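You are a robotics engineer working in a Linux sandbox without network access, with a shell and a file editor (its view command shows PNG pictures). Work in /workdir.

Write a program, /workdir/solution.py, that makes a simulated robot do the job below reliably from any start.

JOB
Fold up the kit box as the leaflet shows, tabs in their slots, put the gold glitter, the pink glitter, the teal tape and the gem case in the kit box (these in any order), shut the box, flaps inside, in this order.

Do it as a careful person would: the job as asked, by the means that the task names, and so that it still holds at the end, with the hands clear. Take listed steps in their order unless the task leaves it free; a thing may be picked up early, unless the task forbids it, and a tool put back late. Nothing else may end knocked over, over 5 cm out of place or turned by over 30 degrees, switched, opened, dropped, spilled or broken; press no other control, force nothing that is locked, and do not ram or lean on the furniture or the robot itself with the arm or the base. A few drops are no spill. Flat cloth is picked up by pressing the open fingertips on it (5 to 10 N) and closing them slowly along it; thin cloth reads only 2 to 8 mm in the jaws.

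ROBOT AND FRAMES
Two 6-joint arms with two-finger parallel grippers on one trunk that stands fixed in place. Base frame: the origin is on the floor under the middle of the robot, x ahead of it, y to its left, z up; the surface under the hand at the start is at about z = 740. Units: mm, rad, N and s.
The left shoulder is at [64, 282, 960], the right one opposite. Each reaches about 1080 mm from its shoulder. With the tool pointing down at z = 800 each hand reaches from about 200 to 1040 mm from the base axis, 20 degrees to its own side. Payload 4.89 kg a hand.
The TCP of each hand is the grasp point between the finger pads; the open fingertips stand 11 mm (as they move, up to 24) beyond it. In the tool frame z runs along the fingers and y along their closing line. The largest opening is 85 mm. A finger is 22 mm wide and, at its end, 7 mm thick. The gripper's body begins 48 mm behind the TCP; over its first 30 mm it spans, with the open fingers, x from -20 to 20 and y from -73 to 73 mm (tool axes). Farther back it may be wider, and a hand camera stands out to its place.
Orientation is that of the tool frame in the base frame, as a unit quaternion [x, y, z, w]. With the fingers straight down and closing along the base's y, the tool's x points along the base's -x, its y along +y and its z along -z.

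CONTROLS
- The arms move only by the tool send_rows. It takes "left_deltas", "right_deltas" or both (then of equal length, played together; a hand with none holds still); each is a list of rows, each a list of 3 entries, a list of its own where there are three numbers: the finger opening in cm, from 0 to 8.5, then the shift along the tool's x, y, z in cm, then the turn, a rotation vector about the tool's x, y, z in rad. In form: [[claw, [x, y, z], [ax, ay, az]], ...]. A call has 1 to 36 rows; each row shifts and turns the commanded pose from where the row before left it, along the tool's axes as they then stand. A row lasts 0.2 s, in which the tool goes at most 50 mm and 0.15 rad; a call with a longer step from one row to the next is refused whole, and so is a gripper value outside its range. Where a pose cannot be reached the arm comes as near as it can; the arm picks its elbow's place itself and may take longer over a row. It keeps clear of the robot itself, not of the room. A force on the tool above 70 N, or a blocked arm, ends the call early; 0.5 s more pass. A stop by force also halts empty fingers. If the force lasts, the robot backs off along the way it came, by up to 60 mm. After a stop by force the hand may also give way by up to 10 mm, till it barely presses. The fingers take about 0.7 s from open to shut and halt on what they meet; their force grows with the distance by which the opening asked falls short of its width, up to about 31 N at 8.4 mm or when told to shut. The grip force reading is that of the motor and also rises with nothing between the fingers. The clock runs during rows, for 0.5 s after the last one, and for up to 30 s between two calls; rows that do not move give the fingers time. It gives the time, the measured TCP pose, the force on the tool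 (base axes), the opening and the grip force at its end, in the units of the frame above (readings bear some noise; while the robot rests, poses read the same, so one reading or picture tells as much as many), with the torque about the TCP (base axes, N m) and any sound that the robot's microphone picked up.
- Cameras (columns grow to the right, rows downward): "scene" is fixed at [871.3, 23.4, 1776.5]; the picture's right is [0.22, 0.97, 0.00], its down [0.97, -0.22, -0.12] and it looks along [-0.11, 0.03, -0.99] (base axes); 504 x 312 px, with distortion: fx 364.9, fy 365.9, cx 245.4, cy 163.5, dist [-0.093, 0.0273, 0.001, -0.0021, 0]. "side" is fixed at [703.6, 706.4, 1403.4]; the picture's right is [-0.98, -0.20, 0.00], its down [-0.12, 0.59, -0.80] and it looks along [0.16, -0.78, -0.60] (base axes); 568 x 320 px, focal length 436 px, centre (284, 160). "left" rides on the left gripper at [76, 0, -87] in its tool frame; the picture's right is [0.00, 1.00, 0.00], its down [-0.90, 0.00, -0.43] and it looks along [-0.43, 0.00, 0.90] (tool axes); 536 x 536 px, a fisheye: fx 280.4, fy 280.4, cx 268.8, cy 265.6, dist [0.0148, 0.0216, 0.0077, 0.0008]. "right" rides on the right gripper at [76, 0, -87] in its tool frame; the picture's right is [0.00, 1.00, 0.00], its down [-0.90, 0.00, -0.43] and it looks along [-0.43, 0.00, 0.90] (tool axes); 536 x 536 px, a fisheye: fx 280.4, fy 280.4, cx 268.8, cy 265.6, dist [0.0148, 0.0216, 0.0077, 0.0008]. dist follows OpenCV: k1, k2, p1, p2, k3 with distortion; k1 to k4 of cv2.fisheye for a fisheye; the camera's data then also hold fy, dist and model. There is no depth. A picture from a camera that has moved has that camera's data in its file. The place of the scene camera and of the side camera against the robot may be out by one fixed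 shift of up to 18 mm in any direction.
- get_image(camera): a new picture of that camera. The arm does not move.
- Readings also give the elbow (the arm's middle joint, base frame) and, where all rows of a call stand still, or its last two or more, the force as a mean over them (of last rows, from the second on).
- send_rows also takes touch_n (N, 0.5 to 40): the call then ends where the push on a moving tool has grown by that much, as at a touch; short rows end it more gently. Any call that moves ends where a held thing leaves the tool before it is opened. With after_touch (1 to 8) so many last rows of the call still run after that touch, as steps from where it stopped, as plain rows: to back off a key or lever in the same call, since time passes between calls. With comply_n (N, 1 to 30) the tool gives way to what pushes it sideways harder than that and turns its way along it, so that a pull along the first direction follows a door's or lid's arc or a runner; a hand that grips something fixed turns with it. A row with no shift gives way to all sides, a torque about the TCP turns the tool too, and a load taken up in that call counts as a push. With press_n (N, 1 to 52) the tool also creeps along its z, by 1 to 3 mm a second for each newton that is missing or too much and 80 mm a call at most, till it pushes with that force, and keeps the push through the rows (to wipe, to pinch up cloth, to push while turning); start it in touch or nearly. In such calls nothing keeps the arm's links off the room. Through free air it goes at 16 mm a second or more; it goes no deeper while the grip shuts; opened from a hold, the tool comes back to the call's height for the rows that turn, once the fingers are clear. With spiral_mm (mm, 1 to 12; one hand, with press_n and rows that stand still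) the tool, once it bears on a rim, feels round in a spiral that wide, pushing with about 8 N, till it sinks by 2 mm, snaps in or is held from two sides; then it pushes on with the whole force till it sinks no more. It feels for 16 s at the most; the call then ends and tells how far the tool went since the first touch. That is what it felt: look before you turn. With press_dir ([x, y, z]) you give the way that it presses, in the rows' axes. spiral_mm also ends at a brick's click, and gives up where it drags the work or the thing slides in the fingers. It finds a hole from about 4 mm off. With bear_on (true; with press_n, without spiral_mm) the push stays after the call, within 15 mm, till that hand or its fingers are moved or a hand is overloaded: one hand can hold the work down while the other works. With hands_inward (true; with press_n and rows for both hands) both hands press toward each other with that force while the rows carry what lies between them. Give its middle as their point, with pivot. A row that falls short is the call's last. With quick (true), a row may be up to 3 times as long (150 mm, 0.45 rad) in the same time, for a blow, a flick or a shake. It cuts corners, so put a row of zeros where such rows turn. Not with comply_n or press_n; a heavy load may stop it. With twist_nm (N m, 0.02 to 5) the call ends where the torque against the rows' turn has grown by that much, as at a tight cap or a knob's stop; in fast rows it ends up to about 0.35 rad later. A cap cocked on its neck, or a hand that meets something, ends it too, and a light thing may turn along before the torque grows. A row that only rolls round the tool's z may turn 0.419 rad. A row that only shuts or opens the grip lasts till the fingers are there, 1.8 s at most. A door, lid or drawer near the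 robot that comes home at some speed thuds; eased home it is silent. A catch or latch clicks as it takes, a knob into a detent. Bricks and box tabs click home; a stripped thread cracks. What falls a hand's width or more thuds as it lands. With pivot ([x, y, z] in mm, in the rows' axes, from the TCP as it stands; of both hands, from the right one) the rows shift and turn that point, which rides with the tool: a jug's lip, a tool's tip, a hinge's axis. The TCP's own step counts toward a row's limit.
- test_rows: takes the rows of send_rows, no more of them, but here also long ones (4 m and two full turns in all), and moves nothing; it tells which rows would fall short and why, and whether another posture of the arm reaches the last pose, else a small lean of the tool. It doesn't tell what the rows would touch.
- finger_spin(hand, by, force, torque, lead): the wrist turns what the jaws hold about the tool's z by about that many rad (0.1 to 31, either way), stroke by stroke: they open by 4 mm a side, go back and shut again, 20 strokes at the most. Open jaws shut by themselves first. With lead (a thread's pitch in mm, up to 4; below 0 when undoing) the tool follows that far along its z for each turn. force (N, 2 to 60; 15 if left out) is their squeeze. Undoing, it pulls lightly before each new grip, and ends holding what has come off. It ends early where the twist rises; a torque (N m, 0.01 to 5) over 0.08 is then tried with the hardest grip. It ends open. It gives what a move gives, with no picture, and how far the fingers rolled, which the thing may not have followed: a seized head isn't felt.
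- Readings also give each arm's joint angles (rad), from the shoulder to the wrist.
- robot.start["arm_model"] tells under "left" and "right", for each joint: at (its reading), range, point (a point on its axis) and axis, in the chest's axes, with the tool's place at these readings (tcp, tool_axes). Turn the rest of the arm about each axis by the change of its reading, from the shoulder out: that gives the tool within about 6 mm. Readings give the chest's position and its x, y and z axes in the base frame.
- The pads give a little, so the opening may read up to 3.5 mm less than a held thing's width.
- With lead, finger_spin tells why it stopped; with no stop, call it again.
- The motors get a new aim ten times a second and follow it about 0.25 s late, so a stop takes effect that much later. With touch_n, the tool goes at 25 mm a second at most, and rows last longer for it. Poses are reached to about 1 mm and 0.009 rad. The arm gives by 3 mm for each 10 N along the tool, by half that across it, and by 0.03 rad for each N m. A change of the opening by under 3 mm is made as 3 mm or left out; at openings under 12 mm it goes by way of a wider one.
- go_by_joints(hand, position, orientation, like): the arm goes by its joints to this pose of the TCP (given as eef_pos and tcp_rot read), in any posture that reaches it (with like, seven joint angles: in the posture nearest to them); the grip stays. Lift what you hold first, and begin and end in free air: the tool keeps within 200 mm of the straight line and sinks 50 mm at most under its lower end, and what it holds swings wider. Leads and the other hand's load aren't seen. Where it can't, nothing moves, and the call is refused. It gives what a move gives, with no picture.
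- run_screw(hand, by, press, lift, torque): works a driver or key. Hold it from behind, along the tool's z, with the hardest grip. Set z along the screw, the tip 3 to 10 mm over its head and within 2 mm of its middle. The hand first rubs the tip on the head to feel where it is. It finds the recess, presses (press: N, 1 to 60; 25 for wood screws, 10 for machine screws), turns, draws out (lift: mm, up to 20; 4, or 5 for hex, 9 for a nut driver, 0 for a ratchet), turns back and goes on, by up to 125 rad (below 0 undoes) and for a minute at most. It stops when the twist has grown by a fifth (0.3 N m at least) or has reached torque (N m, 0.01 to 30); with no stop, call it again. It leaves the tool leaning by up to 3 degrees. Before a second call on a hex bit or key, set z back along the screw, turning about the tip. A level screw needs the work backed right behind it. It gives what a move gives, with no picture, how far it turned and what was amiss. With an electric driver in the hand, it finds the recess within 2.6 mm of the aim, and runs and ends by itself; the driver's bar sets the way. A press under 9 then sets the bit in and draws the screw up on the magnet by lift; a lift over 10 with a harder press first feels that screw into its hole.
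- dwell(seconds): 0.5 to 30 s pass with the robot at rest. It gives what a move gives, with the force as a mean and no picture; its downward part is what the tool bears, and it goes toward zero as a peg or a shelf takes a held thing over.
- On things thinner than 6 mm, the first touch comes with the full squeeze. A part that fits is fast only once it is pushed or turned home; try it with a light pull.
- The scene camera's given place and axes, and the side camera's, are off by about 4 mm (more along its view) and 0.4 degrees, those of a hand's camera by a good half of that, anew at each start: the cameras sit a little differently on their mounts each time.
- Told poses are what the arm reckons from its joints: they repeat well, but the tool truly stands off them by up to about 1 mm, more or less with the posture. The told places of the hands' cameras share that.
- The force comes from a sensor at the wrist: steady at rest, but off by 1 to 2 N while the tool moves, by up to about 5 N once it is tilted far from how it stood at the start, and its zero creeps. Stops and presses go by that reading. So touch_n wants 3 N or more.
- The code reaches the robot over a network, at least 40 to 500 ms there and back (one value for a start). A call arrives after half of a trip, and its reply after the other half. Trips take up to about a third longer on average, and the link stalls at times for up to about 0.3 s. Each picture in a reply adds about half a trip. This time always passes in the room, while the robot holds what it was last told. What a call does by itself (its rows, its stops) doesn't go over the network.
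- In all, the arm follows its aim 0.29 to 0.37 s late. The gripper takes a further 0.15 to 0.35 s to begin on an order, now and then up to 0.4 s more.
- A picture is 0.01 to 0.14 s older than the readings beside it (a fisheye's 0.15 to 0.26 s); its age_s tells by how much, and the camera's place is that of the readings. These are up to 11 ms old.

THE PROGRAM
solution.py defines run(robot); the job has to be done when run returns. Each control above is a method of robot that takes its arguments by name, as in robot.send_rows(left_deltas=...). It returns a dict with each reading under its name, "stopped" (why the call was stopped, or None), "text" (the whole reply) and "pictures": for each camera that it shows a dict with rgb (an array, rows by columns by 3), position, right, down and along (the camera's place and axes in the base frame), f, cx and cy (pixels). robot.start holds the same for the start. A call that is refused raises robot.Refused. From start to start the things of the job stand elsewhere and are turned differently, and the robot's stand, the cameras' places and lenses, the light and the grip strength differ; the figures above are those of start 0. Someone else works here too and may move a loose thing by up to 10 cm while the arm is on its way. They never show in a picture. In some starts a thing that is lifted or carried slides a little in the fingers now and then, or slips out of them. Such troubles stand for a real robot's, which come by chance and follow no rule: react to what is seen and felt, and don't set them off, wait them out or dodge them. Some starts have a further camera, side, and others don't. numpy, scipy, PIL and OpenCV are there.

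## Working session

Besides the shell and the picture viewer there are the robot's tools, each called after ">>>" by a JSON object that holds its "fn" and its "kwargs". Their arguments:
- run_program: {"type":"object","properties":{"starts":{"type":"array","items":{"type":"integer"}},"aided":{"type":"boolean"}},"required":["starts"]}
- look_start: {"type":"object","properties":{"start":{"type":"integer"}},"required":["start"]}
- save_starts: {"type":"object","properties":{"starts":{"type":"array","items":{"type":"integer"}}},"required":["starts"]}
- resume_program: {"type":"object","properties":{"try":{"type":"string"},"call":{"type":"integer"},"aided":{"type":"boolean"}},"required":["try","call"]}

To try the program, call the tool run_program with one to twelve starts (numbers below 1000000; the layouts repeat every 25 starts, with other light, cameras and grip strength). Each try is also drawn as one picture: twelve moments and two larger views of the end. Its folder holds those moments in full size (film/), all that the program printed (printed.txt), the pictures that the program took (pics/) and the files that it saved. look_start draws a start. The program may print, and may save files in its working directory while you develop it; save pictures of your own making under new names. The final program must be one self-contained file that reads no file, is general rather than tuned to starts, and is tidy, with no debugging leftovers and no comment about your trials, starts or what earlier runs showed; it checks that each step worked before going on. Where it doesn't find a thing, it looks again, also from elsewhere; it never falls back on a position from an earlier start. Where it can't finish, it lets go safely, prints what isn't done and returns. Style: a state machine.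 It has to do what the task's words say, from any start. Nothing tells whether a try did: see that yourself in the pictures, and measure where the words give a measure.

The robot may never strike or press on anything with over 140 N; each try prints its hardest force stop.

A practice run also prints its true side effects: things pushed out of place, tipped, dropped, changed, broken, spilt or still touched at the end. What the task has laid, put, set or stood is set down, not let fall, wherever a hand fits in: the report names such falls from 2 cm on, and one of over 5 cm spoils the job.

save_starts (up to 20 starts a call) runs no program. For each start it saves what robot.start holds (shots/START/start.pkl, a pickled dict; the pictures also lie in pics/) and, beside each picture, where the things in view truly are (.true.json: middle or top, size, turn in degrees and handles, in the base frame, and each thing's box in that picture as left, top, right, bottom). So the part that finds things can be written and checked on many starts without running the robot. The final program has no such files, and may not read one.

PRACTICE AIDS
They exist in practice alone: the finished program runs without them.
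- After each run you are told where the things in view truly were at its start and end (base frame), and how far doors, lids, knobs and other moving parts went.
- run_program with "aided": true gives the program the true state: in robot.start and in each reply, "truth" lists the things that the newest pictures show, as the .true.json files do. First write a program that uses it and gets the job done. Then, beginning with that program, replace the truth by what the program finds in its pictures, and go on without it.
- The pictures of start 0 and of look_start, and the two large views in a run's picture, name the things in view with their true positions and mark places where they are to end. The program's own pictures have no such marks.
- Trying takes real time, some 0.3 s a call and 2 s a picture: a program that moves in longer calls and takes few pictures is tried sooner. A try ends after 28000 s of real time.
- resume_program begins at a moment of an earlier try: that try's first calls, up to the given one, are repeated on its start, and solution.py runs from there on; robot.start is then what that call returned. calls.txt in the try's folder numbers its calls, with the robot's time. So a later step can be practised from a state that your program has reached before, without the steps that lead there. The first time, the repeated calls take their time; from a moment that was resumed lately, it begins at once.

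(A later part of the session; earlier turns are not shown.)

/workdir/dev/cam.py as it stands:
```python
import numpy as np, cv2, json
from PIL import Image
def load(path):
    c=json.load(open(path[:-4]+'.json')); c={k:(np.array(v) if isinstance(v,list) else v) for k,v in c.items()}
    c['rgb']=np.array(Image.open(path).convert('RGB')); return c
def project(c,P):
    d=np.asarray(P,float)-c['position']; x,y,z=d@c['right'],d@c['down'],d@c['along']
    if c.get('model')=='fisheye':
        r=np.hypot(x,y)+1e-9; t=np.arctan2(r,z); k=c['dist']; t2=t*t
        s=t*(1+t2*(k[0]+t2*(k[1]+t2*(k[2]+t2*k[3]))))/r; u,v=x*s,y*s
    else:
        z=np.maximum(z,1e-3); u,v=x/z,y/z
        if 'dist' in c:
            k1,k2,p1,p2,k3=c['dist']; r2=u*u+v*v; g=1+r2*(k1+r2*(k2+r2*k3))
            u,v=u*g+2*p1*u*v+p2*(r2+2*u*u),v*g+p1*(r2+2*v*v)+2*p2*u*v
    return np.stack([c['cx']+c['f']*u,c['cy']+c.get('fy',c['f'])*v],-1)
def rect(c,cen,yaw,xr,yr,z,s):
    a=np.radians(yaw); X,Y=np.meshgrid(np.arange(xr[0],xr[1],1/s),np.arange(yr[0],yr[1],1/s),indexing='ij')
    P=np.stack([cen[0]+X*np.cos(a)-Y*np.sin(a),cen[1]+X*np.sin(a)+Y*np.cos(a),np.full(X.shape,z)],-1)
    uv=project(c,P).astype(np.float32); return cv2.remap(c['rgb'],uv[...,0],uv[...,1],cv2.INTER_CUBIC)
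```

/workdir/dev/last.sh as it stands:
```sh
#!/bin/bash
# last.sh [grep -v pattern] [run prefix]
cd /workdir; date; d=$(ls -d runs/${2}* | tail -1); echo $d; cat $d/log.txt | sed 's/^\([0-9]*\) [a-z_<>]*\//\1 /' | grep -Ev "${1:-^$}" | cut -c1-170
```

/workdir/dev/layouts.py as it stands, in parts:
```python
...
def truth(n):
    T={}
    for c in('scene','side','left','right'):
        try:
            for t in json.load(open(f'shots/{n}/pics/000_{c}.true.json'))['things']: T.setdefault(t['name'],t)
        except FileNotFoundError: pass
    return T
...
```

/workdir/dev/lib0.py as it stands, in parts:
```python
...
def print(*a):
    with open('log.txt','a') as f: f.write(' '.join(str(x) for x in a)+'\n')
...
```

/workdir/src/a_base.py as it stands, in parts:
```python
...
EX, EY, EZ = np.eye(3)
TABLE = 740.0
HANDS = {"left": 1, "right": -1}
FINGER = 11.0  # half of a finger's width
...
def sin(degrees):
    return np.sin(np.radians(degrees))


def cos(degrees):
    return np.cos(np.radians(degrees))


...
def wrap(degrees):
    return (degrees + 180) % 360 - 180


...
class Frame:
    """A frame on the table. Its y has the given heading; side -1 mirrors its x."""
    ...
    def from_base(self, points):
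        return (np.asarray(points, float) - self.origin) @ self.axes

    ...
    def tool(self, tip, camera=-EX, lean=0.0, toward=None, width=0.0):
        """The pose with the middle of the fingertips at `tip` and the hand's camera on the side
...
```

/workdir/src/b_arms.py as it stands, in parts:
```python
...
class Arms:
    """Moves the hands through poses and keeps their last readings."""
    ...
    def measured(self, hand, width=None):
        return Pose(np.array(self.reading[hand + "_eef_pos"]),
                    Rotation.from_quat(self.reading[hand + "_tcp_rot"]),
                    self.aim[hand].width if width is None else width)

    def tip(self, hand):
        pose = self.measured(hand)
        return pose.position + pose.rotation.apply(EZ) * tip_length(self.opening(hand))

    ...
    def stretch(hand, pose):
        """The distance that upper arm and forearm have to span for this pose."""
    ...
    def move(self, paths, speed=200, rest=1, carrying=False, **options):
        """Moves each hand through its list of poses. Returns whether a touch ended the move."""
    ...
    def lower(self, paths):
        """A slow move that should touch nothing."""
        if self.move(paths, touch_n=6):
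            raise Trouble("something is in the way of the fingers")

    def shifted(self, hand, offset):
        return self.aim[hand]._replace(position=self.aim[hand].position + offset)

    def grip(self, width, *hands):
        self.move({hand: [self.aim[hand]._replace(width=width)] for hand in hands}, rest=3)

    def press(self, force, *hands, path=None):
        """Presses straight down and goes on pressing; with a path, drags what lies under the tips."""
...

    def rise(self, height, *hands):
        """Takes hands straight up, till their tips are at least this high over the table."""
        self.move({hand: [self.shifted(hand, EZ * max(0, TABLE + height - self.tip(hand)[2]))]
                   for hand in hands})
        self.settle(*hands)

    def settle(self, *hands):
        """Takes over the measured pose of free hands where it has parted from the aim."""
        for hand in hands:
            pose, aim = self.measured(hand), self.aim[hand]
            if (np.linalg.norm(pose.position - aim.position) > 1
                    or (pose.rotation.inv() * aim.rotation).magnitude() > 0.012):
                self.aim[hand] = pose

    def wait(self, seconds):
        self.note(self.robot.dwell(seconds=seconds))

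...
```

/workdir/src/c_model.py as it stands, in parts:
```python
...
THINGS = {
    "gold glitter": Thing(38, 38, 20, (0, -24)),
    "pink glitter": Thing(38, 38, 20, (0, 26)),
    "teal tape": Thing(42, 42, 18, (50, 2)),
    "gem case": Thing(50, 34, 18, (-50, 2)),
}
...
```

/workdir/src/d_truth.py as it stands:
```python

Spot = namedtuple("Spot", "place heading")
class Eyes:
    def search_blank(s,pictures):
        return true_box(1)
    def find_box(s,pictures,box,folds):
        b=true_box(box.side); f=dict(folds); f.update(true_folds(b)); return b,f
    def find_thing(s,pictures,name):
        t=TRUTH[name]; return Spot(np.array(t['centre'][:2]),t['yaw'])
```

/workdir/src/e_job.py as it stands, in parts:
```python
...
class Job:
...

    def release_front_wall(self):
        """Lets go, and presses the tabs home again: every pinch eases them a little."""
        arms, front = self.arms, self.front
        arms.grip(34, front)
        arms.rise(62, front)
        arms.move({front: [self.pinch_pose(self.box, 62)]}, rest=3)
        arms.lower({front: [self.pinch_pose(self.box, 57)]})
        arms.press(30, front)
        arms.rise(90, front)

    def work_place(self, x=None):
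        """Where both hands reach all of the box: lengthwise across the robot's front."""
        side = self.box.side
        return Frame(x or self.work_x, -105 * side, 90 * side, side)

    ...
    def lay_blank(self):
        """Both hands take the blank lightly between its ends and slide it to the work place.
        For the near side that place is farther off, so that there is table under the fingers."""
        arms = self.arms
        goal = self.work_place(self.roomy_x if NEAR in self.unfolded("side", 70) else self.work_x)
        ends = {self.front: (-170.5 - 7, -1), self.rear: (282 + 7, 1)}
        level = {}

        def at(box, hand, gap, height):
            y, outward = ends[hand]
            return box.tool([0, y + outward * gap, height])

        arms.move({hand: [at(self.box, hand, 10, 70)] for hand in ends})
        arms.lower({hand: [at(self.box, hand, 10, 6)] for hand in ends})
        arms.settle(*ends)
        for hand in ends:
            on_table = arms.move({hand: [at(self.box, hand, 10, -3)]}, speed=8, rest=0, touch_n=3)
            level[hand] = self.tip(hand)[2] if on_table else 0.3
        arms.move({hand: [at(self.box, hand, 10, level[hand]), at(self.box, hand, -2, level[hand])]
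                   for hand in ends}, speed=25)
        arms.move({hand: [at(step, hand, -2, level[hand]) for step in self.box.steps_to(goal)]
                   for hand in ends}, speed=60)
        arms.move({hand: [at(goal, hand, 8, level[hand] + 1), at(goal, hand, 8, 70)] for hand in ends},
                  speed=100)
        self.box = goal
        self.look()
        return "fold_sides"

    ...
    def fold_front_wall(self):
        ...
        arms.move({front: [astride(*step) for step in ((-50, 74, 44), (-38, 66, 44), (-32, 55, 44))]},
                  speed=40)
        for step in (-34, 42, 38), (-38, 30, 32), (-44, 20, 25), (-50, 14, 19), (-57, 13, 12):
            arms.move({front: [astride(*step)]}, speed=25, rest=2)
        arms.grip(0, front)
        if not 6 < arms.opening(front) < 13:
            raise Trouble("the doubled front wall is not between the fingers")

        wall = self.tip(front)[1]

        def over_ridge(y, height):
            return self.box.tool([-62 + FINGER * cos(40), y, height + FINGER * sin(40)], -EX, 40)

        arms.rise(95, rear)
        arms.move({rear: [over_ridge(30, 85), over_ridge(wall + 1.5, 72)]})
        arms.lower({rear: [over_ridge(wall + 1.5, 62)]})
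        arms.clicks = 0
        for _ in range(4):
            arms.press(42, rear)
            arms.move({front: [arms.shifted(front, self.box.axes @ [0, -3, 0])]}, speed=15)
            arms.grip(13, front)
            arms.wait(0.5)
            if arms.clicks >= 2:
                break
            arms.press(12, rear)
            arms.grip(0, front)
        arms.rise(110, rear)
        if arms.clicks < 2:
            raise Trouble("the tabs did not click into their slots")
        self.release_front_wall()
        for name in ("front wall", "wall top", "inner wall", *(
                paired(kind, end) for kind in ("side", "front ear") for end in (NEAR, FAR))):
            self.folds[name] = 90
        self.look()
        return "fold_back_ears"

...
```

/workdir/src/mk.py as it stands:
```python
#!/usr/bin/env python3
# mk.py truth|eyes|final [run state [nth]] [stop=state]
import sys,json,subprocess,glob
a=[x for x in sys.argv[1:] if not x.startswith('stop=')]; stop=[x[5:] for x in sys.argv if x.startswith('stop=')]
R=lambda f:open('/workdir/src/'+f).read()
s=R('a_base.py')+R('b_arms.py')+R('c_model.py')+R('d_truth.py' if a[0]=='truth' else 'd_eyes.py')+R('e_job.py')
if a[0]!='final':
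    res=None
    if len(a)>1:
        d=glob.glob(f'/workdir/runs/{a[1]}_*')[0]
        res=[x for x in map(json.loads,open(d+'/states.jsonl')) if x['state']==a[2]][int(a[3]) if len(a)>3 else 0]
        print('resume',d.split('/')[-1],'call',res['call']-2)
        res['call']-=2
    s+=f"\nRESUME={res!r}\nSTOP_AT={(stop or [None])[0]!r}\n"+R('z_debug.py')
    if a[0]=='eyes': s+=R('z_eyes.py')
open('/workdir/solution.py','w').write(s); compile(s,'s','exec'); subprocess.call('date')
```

View /workdir/runs/035_start7/film.png

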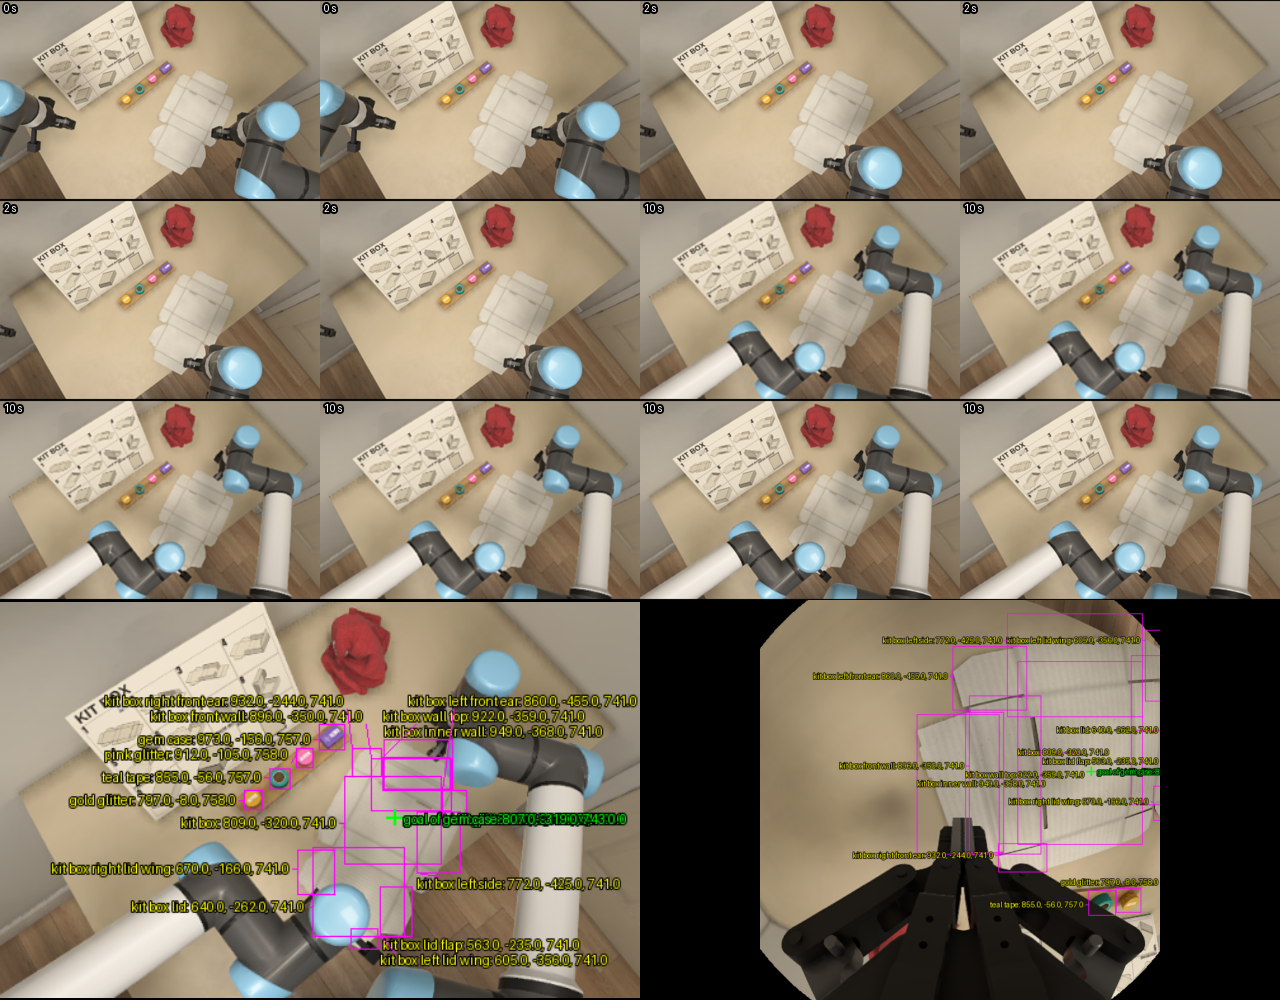

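```bash
cd /workdir; python3 - <<'E'
import sys; sys.path.insert(0,'dev')
from layouts import truth
exec(open('src/a_base.py').read()+open('src/b_arms.py').read()+open('src/c_model.py').read())
for n in range(25):
    T=truth(n); b=T['kit box']; h=wrap(b['yaw']+90); side=1 if sin(h)>0 else -1
    B=Frame(*b['centre'][:2],h,side); F,L=("right","left") if side==1 else ("left","right")
    P=np.array([T[k]['centre'][:2] for k in THINGS])
    pf,pl=B.tool([0,-188,70]),B.tool([0,299,70])
    print(n,b['centre'][:2],round(h),'F',np.round(pf.position[:2]),round(Arms.stretch(F,pf)),'L',np.round(pl.position[:2]),round(Arms.stretch(L,pl)),'minx',P[:,0].min(), 'itemy',P[:,1].min(),P[:,1].max())
E
python3 dev/layouts.py >/dev/null
```

```text
0 [772.0, -138.0] 87 F [ 762. -326.] 607 L [788. 161.] 671 minx 981.0 itemy -103.0 127.0
1 [773.0, -92.0] -102 F [812.  92.] 719 L [ 711. -384.] 550 minx 970.0 itemy -40.0 189.0
2 [786.0, -73.0] 96 F [ 806. -260.] 661 L [755. 224.] 620 minx 991.0 itemy -95.0 135.0
3 [774.0, -114.0] 73 F [ 719. -294.] 569 L [861. 172.] 737 minx 975.0 itemy -164.0 64.0
4 [799.0, -6.0] 99 F [ 828. -192.] 700 L [752. 289.] 603 minx 1020.0 itemy -60.0 170.0
5 [728.0, 87.0] 81 F [699. -99.] 613 L [775. 382.] 614 minx 979.0 itemy -20.0 210.0
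6 [744.0, -83.0] 83 F [ 721. -270.] 576 L [780. 214.] 648 minx 959.0 itemy -115.0 115.0
7 [809.0, -320.0] 161 F [ 987. -381.] 826 L [ 526. -223.] 692 minx 797.0 itemy -156.0 -8.0
8 [773.0, -130.0] -108 F [831.  49.] 754 L [ 681. -414.] 519 minx 960.0 itemy -113.0 112.0
9 [733.0, -111.0] -68 F [663.  63.] 599 L [ 845. -388.] 684 minx 983.0 itemy -137.0 92.0
10 [799.0, -33.0] 89 F [ 796. -221.] 661 L [804. 266.] 658 minx 1011.0 itemy -59.0 171.0
11 [781.0, -86.0] 97 F [ 804. -273.] 657 L [745. 211.] 614 minx 972.0 itemy -94.0 136.0
12 [775.0, -196.0] -64 F [693. -27.] 673 L [ 906. -465.] 746 minx 956.0 itemy -99.0 130.0
13 [729.0, -75.0] -92 F [736. 113.] 641 L [ 719. -374.] 559 minx 954.0 itemy -114.0 116.0
14 [754.0, 87.0] 91 F [ 757. -101.] 665 L [749. 386.] 588 minx 966.0 itemy -135.0 95.0
15 [759.0, -45.0] -57 F [657. 113.] 570 L [ 922. -296.] 769 minx 991.0 itemy -33.0 196.0
16 [754.0, -62.0] 96 F [ 774. -249.] 632 L [723. 235.] 586 minx 958.0 itemy -110.0 119.0
17 [756.0, -118.0] 82 F [ 730. -304.] 578 L [798. 178.] 675 minx 990.0 itemy -134.0 96.0
18 [775.0, -107.0] 101 F [ 811. -292.] 660 L [718. 187.] 597 minx 982.0 itemy -114.0 116.0
19 [767.0, -54.0] 110 F [ 831. -231.] 693 L [665. 227.] 533 minx 954.0 itemy -113.0 117.0
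20 [771.0, 28.0] 114 F [ 847. -144.] 733 L [649. 301.] 500 minx 972.0 itemy -46.0 184.0
21 [781.0, -253.0] 116 F [ 863. -422.] 702 L [650.  16.] 614 minx 994.0 itemy -100.0 128.0
22 [768.0, -88.0] 107 F [ 823. -268.] 676 L [681. 198.] 558 minx 982.0 itemy -102.0 127.0
23 [774.0, -11.0] 98 F [ 800. -197.] 671 L [732. 285.] 584 minx 968.0 itemy 78.0 308.0
24 [736.0, 21.0] 71 F [ 675. -157.] 567 L [833. 304.] 680 minx 962.0 itemy 129.0 357.0
```

View /workdir/v/a.png

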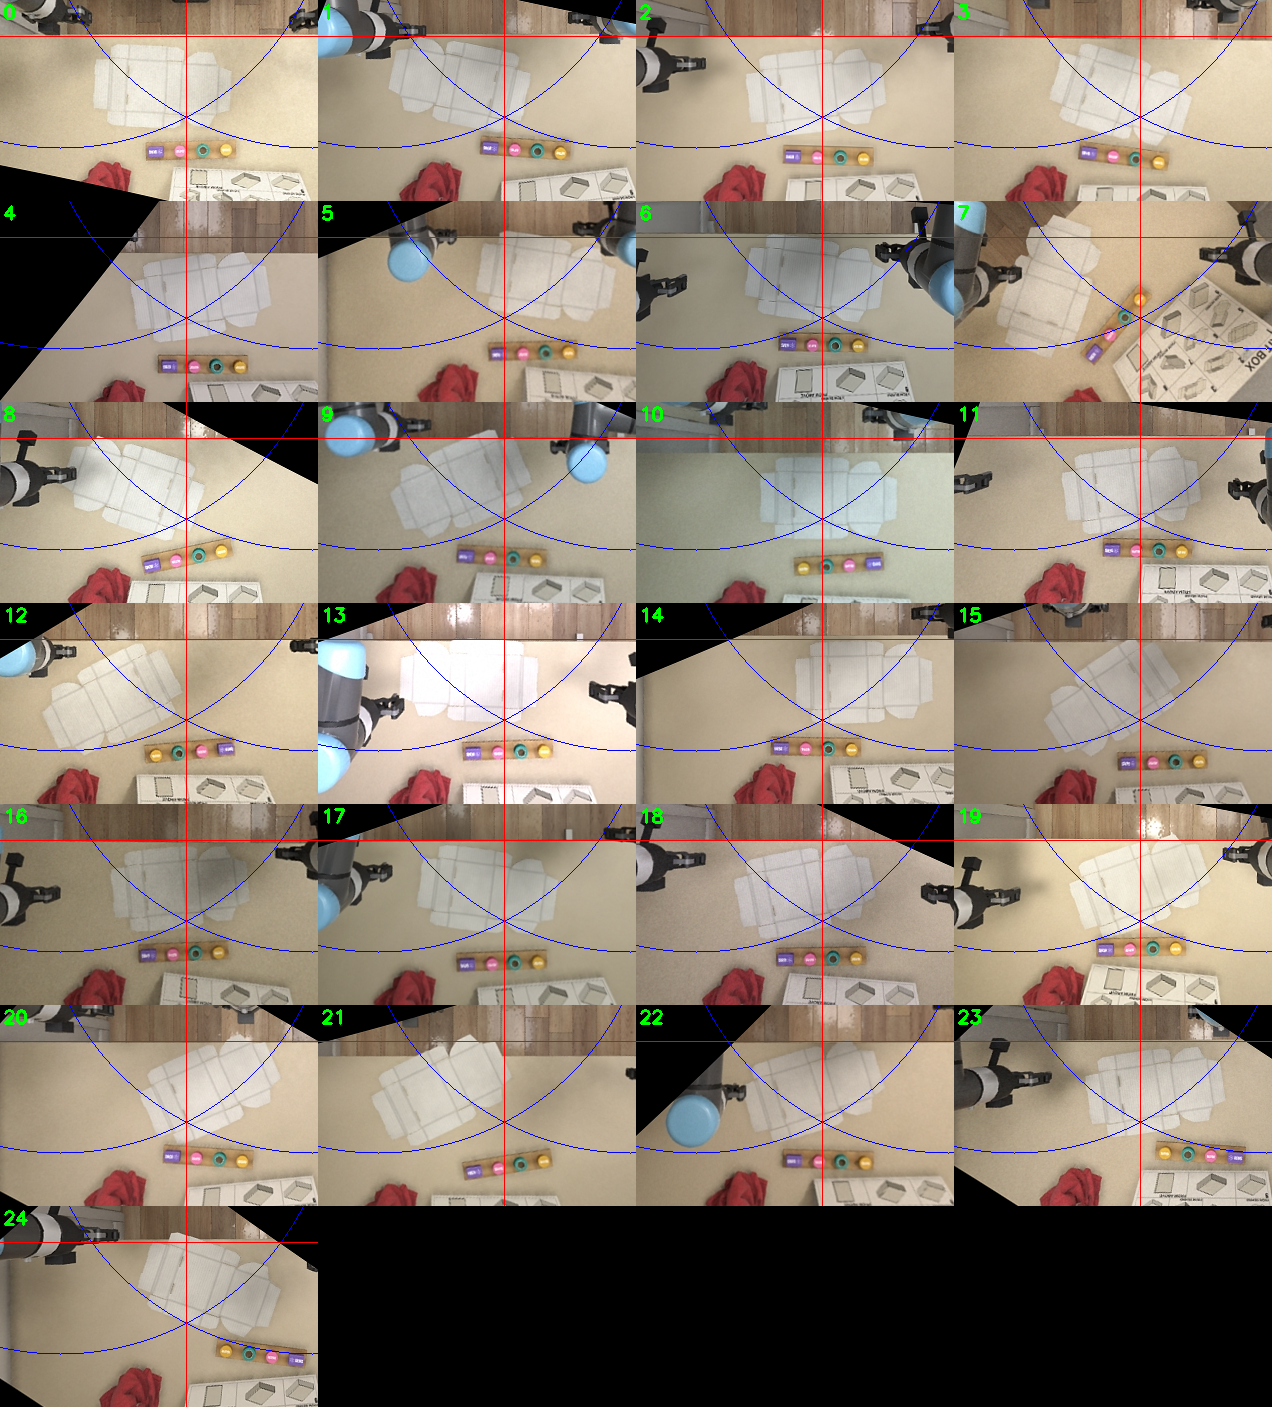

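```bash
cd /workdir; cat runs/035_start7/calls.txt | cut -c1-400; cat runs/035_start7/printed.txt | cut -c1-600; grep -n "^8 " runs/035_start7/log.txt; cat dev/lib1.py | head -60
```

```text
1 2.1 s send_rows
2 2.3 s get_image
3 2.5 s get_image
4 2.7 s get_image
5 6.7 s send_rows
6 6.8 s get_image
7 7.0 s get_image
8 9.6 s send_rows
5:8 lay_blank:506 L(23,264,89.7) F(-21,-143,90.1) |0,0,0 STOP stopped in row 10 (left hand): the arm was blocked (arm near the other
import numpy as np
from scipy.spatial.transform import Rotation as Rot
np.set_printoptions(precision=1,suppress=True,linewidth=200)
def log(*a):
    with open('log.txt','a') as f: f.write(' '.join(str(x) for x in a)+'\n')
def unit(v):
    v=np.asarray(v,float); return v/np.linalg.norm(v)
def frame(z,x):
    z=unit(z); x=np.asarray(x,float); x=unit(x-z*(x@z)); return Rot.from_matrix(np.c_[x,np.cross(z,x),z])
def tip_len(w):
    return 11+np.sqrt(57.5**2-(37-(85.4-w)/2)**2)-44
def tilt(a,d):
    a=np.radians(a); d=unit(d); return np.array([d[0]*np.sin(a),d[1]*np.sin(a),-np.cos(a)])
def sind(a): return np.sin(np.radians(a))
def cosd(a): return np.cos(np.radians(a))
EX,EY,EZ=np.eye(3); D=-EZ
SH={'kit box left side':'LS','kit box right side':'RS','kit box left front ear':'LFE','kit box right front ear':'RFE','kit box left back ear':'LBE','kit box right back ear':'RBE','kit box front wall':'FW','kit box wall top':'WT','kit box inner wall':'IW','kit box back wall':'BW','kit box lid':'LID','kit box lid flap':'FL','kit box left lid wing':'LW','kit box right lid wing':'RW'}
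class Box:
    def __init__(s,c,yaw):
        s.c=np.array([c[0],c[1],740.]); ey=np.array([-sind(yaw),cosd(yaw),0]); ex=np.array([cosd(yaw),sind(yaw),0])
        s.F,s.L='right','left'
        if ex[0]<0: ex=-ex; s.F,s.L='left','right'
        s.M=np.c_[ex,ey,EZ]
    def at(s,tip,z=D,x=-EX,w=0):
        R=frame(s.M@z,s.M@x); return (s.c+s.M@np.asarray(tip,float)-R.apply([0,0,tip_len(w)]),R,w)
class Rig:
    def __init__(s,robot):
        s.robot=robot; s.last=robot.start; s.w={h:min(85.,robot.start[h+'_width']) for h in('left','right')}
        for h in s.w:
            if s.w[h]<12: s.w[h]=0
        s.n=0; s.cmd={h:s.pose(h) for h in s.w}; s.sounds=[]
        s.locate()
    def locate(s):
        T=s.truth(); b=T['kit box']
        yaw=b['yaw']
        for n in('kit box front wall','kit box wall top','kit box inner wall'):
            if n in T and abs(b['tilt'])<2: a=T[n]['axis']; yaw2=np.degrees(np.arctan2(-a[1],-a[0])); yaw=yaw+((yaw2-yaw+180)%360-180)/2; break
        s.box=Box(b['centre'],yaw); return s.box
    def pose(s,h):
        return np.array(s.last[h+'_eef_pos']),Rot.from_quat(s.last[h+'_tcp_rot'])
    def force(s,h): return s.box.M.T@np.array(s.last[h+'_contact_force'])
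    def truth(s):
        return {t['name']:t for t in s.last.get('truth',[])}
    def tip(s,h):
        p,R=s.pose(h); return s.box.M.T@(p+R.apply([0,0,tip_len(min(85,s.last[h+'_width']))])-s.box.c)
    def say(s,tag='',hands='FL'):
        T=s.truth(); b=T.get('kit box',{})
        def hd(k):
            h=getattr(s.box,k); q=s.tip(h); f=s.force(h); w=s.last[h+'_width']
            return f"{k}({q[0]:.1f},{q[1]:.1f},{q[2]:.1f}) f({f[0]:.1f},{f[1]:.1f},{f[2]:.1f})"+(f" w{w:.1f}" if w>.5 else '')
        c=s.box.M.T@(np.array(b.get('centre',s.box.c))-s.box.c)
        log(f"[{s.n}] {tag}",*[hd(k) for k in hands],f"| {c[0]:.0f},{c[1]:.0f},{c[2]:.0f} y{b.get('yaw',0):.0f}"+(f" t{b['tilt']}" if b.get('tilt') else ''),' '.join(f"{SH[n]}={t['now']:.0f}" for n,t in sorted(T.items()) if n in SH and abs(t['now'])>1.5), 'STOP' if s.last['stopped'] else '', s.sounds or '')
        s.sounds=[]
    def reach(s,h,pose):
        p,R=pose[:2]; sg=1 if h=='left' else -1; z=R.apply(EZ); q=p-242.1*z-[60,420*sg,960]
        a=np.arctan2(q[1],q[0])+sg*np.arcsin(134/np.hypot(*q[:2])); e=np.array([np.cos(a),np.sin(a),0]); n=np.cross(EZ,e)
        q=q-100*unit(np.cross(z,n)); return np.hypot(q@e,q[2])
    def pic(s,*cs):
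        for c in cs:
            s.n+=1; r=s.robot.get_image(camera=getattr(s.box,c) if c in 'FL' else c)
```

```bash
cd /workdir/src; cat a_base.py b_arms.py c_model.py > ../solution.py; cat >> ../solution.py <<'E'
def log(*a):
    with open('log.txt','a') as f: f.write(' '.join(str(x) for x in a)+'\n')
def run(robot):
    arms=Arms(robot); B=Frame(809,-320,161,1)
    def go(p):
        try: arms.move(p); log('ok',{h:np.round(B.from_base(arms.tip(h))) for h in p}, np.round(arms.reading['left_elbow']),np.round(arms.reading['right_elbow']))
        except Trouble as e:
            log('T',[l for l in arms.reading['text'].split('\n') if not l.startswith(('left_','right_','chest'))])
            arms.settle(*HANDS)
    go({'left':[B.tool([150,200,150])],'right':[B.tool([0,-188,70],-EX,20,EY)]})
    go({'left':[B.tool([0,299,70])]})
    go({'left':[B.tool([0,299,10])],'right':[B.tool([0,-188,10],-EX,20,EY)]})
    go({'left':[B.tool([0,299,70])]})
    go({'left':[B.tool([150,200,150],EY)]})
    go({'left':[B.tool([0,299,70],EY)]})
    go({'left':[B.tool([0,299,70],EY,20,EX)]})
    go({'left':[B.tool([0,299,70],EX)]})
E
```

```text
(no output)
```

>>> {"fn": "run_program", "kwargs": {"starts": [7], "aided": true}}

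```text
start 7: the program ran to its end; ended at 18 s after 8 calls; force stops 0; side effects: none; picture: runs/036_start7/film.png
truly, at the start (base frame, mm): kit box middle [809.0, -320.0, 741.0], turned 71.0 degrees; gold glitter middle [797.0, -8.0, 758.0], turned -40.0 degrees; kit box inside top [807.0, -319.0, 743.0], turned 71.0 degrees; pink glitter middle [912.0, -105.0, 758.0], turned -40.0 degrees; teal tape middle [855.0, -56.0, 757.0], turned -40.0 degrees; gem case middle [973.0, -156.0, 757.0], turned -40.0 degrees; kit box left back ear middle [686.0, -396.0, 741.0], turned to 0.0 degrees (shut 90.0, open 0.0); kit box left lid wing middle [605.0, -356.0, 741.0], turned to 0.0 degrees (shut 90.0, open 0.0); kit box left side middle [772.0, -425.0, 741.0], turned to 0.0 degrees (shut 90.0, open 0.0); kit box back wall middle [722.0, -290.0, 741.0], turned to -0.0 degrees (shut 90.0, open 0.0); kit box lid middle [640.0, -262.0, 741.0], turned to -0.0 degrees (shut 90.0, open 0.0); kit box lid flap middle [563.0, -235.0, 741.0], turned to 0.0 degrees (shut 90.0, open 0.0); kit box left front ear middle [860.0, -455.0, 741.0], turned to -0.0 degrees (shut 90.0, open 0.0); kit box right lid wing middle [670.0, -166.0, 741.0], turned to 0.0 degrees (shut 90.0, open 0.0); kit box right back ear middle [759.0, -185.0, 741.0], turned to 0.0 degrees (shut 90.0, open 0.0); kit box front wall middle [896.0, -350.0, 741.0], turned to -0.0 degrees (shut 90.0, open 0.0)
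truly, at the end (base frame, mm): kit box middle [809.0, -320.0, 741.0], turned 71.0 degrees; gold glitter middle [797.0, -8.0, 758.0], turned -40.0 degrees; kit box inside top [807.0, -319.0, 743.0], turned 71.0 degrees; pink glitter middle [912.0, -105.0, 758.0], turned -40.0 degrees; teal tape middle [855.0, -56.0, 757.0], turned -40.0 degrees; gem case middle [973.0, -156.0, 757.0], turned -40.0 degrees; kit box inner wall middle [949.0, -368.0, 741.0], turned to -0.0 degrees (shut 90.0, open 0.0); kit box wall top middle [922.0, -359.0, 741.0], turned to -0.0 degrees (shut 90.0, open 0.0); kit box front wall middle [896.0, -350.0, 741.0], turned to -0.0 degrees (shut 90.0, open 0.0); kit box lid flap middle [563.0, -235.0, 741.0], turned to 0.0 degrees (shut 90.0, open 0.0); kit box left front ear middle [860.0, -455.0, 741.0], turned to -0.0 degrees (shut 90.0, open 0.0); kit box right front ear middle [932.0, -244.0, 741.0], turned to -0.0 degrees (shut 90.0, open 0.0); kit box lid middle [640.0, -262.0, 741.0], turned to -0.0 degrees (shut 90.0, open 0.0); kit box right lid wing middle [670.0, -166.0, 741.0], turned to 0.0 degrees (shut 90.0, open 0.0); kit box left lid wing middle [605.0, -356.0, 741.0], turned to 0.0 degrees (shut 90.0, open 0.0); kit box left side middle [772.0, -425.0, 741.0], turned to 0.0 degrees (shut 90.0, open 0.0)
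truly, parts that move: kit box left back ear turns from 90 (shut) to 0 (open) degrees: 0 at the start, 0 to 0 on the way, 0 at the end; kit box left lid wing turns from 90 (shut) to 0 (open) degrees: 0 at the start, 0 to 0 on the way, 0 at the end; kit box left side turns from 90 (shut) to 0 (open) degrees: 0 at the start, 0 to 0 on the way, 0 at the end; kit box back wall turns from 90 (shut) to 0 (open) degrees: -0 at the start, -0 to -0 on the way, -0 at the end; kit box lid turns from 90 (shut) to 0 (open) degrees: -0 at the start, -0 to -0 on the way, -0 at the end; kit box lid flap turns from 90 (shut) to 0 (open) degrees: 0 at the start, 0 to 0 on the way, 0 at the end; kit box left front ear turns from 90 (shut) to 0 (open) degrees: -0 at the start, -0 to -0 on the way, -0 at the end; kit box right lid wing turns from 90 (shut) to 0 (open) degrees: 0 at the start, 0 to 0 on the way, 0 at the end
```

```bash
cd /workdir; dev/last.sh; cat $(ls -d runs/* | tail -1)/log.txt | grep ^T | cut -c1-900
```

```text
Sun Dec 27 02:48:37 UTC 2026
runs/036_start7
ok {'left': array([150., 200., 149.]), 'right': array([  -0., -188.,   69.])} [ 325.  248. 1244.] [ 431. -442. 1166.]
ok {'left': array([  0., 299.,  69.])} [ 287.  188. 1234.] [ 431. -442. 1166.]
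ok {'left': array([  1., 300.,   9.]), 'right': array([  -0., -188.,   10.])} [ 300.  175. 1211.] [ 445. -443. 1138.]
T ['time: 7.4', 'left hand out of reach, approached as far as the arm can: row 2 (row 2: the arm would meet the other arm; short by 30.0 mm and 0.0 rad)', "left joints al
ok {'left': array([151., 200., 148.])} [ 325.  249. 1245.] [ 445. -443. 1138.]
T ['time: 12.6', 'left hand out of reach, approached as far as the arm can: row 5 (row 5: the arm would meet the other arm; short by 7.0 mm and 0.0 rad)', "left joints al
ok {'left': array([ -0., 299.,  70.])} [ 294.  228. 1258.] [ 445. -443. 1138.]
T ['time: 17.5', 'left hand out of reach, approached as far as the arm can: row 13 (row 13: the arm would meet the other arm; short by 0.0 mm and 0.105 rad)', "left joint
T ['time: 7.4', 'left hand out of reach, approached as far as the arm can: row 2 (row 2: the arm would meet the other arm; short by 30.0 mm and 0.0 rad)', "left joints allow a turn about the tool's z of: [5.061, -1.047]"]
T ['time: 12.6', 'left hand out of reach, approached as far as the arm can: row 5 (row 5: the arm would meet the other arm; short by 7.0 mm and 0.0 rad)', "left joints allow a turn about the tool's z of: [3.491, -2.618]"]
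T ['time: 17.5', 'left hand out of reach, approached as far as the arm can: row 13 (row 13: the arm would meet the other arm; short by 0.0 mm and 0.105 rad)', "left joints allow a turn about the tool's z of: [1.92, -4.014]"]
```

```bash
cd /workdir/src; python3 - <<'E'
s=open('e_job.py').read()
a=s.index('    def release_front_wall'); b=s.index('    def work_place')
s=s[:a]+'''    def release_front_wall(self):
        """Lets go, and presses the tabs home again: every pinch eases them a little."""
        arms, front = self.arms, self.front
        x, y, _ = self.tip(front)
        arms.grip(34, front)
        arms.rise(64, front)
        arms.move({front: [self.box.tool([x, y + 3, 63])]}, rest=3)
        arms.lower({front: [self.box.tool([x, y + 3, 58])]})
        arms.press(45, front)
        arms.wait(2)
        arms.rise(80, front)

'''+s[b:]
s=s.replace('''        wall = self.tip(front)[1]

        def over_ridge(y, height):
            return self.box.tool([-62 + FINGER * cos(40), y, height + FINGER * sin(40)], -EX, 40)

        arms.rise(95, rear)
        arms.move({rear: [over_ridge(30, 85), over_ridge(wall + 1.5, 72)]})
        arms.lower({rear: [over_ridge(wall + 1.5, 62)]})
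''','''        def over_ridge(y, height):
            return self.box.tool([-62 + FINGER * cos(40), y, height + FINGER * sin(40)], -EX, 40)

        arms.rise(80, rear)
        ridge = self.tip(front)[1] + 4
        arms.move({rear: [over_ridge(30, 85), over_ridge(ridge, 72)]})
        arms.lower({rear: [over_ridge(ridge, 62)]})
''')
s=s.replace('''        arms.rise(110, rear)
        if arms.clicks < 2:''','''        arms.rise(85, rear)
        arms.move({rear: [self.box.tool([0, 150, 120])]})
        if arms.clicks < 2:''')
s=s.replace('''        level = {}

        def at(box, hand, gap, height):
            y, outward = ends[hand]
            return box.tool([0, y + outward * gap, height])
''','''        lean = 20 if abs(cos(self.box.heading)) > cos(45) else 0
        farther = self.front if cos(self.box.heading) < 0 else self.rear
        level = {}

        def at(box, hand, gap, height):
            """Where the blank points at the robot, the hands lean for reach and for room."""
            y, outward = ends[hand]
            toward, corner = (-outward * EY, 7) if hand == farther else (EX, FINGER)
            return box.tool([0, y + outward * gap, height + corner * sin(lean)], -EX, lean, toward)
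''')
s=s.replace('''            level[hand] = self.tip(hand)[2] if on_table else 0.3
''','''            above = arms.measured(hand).position - at(self.box, hand, 10, 0).position
            level[hand] = above[2] if on_table else 0.3
''')
open('e_job.py','w').write(s)
s=open('b_arms.py').read()
a=s.index('    def rise'); b=s.index('    def settle')
s=s[:a]+'''    def rise(self, height, hand):
        """Takes a hand straight up, till its tips are this high over the table."""
        for _ in range(2):
            missing = TABLE + height - self.tip(hand)[2]
            if missing > 4:
                self.move({hand: [self.shifted(hand, EZ * missing)]})
                self.settle(hand)

'''+s[b:]
open('b_arms.py','w').write(s)
E
./mk.py truth
```

```text
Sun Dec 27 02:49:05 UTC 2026
```

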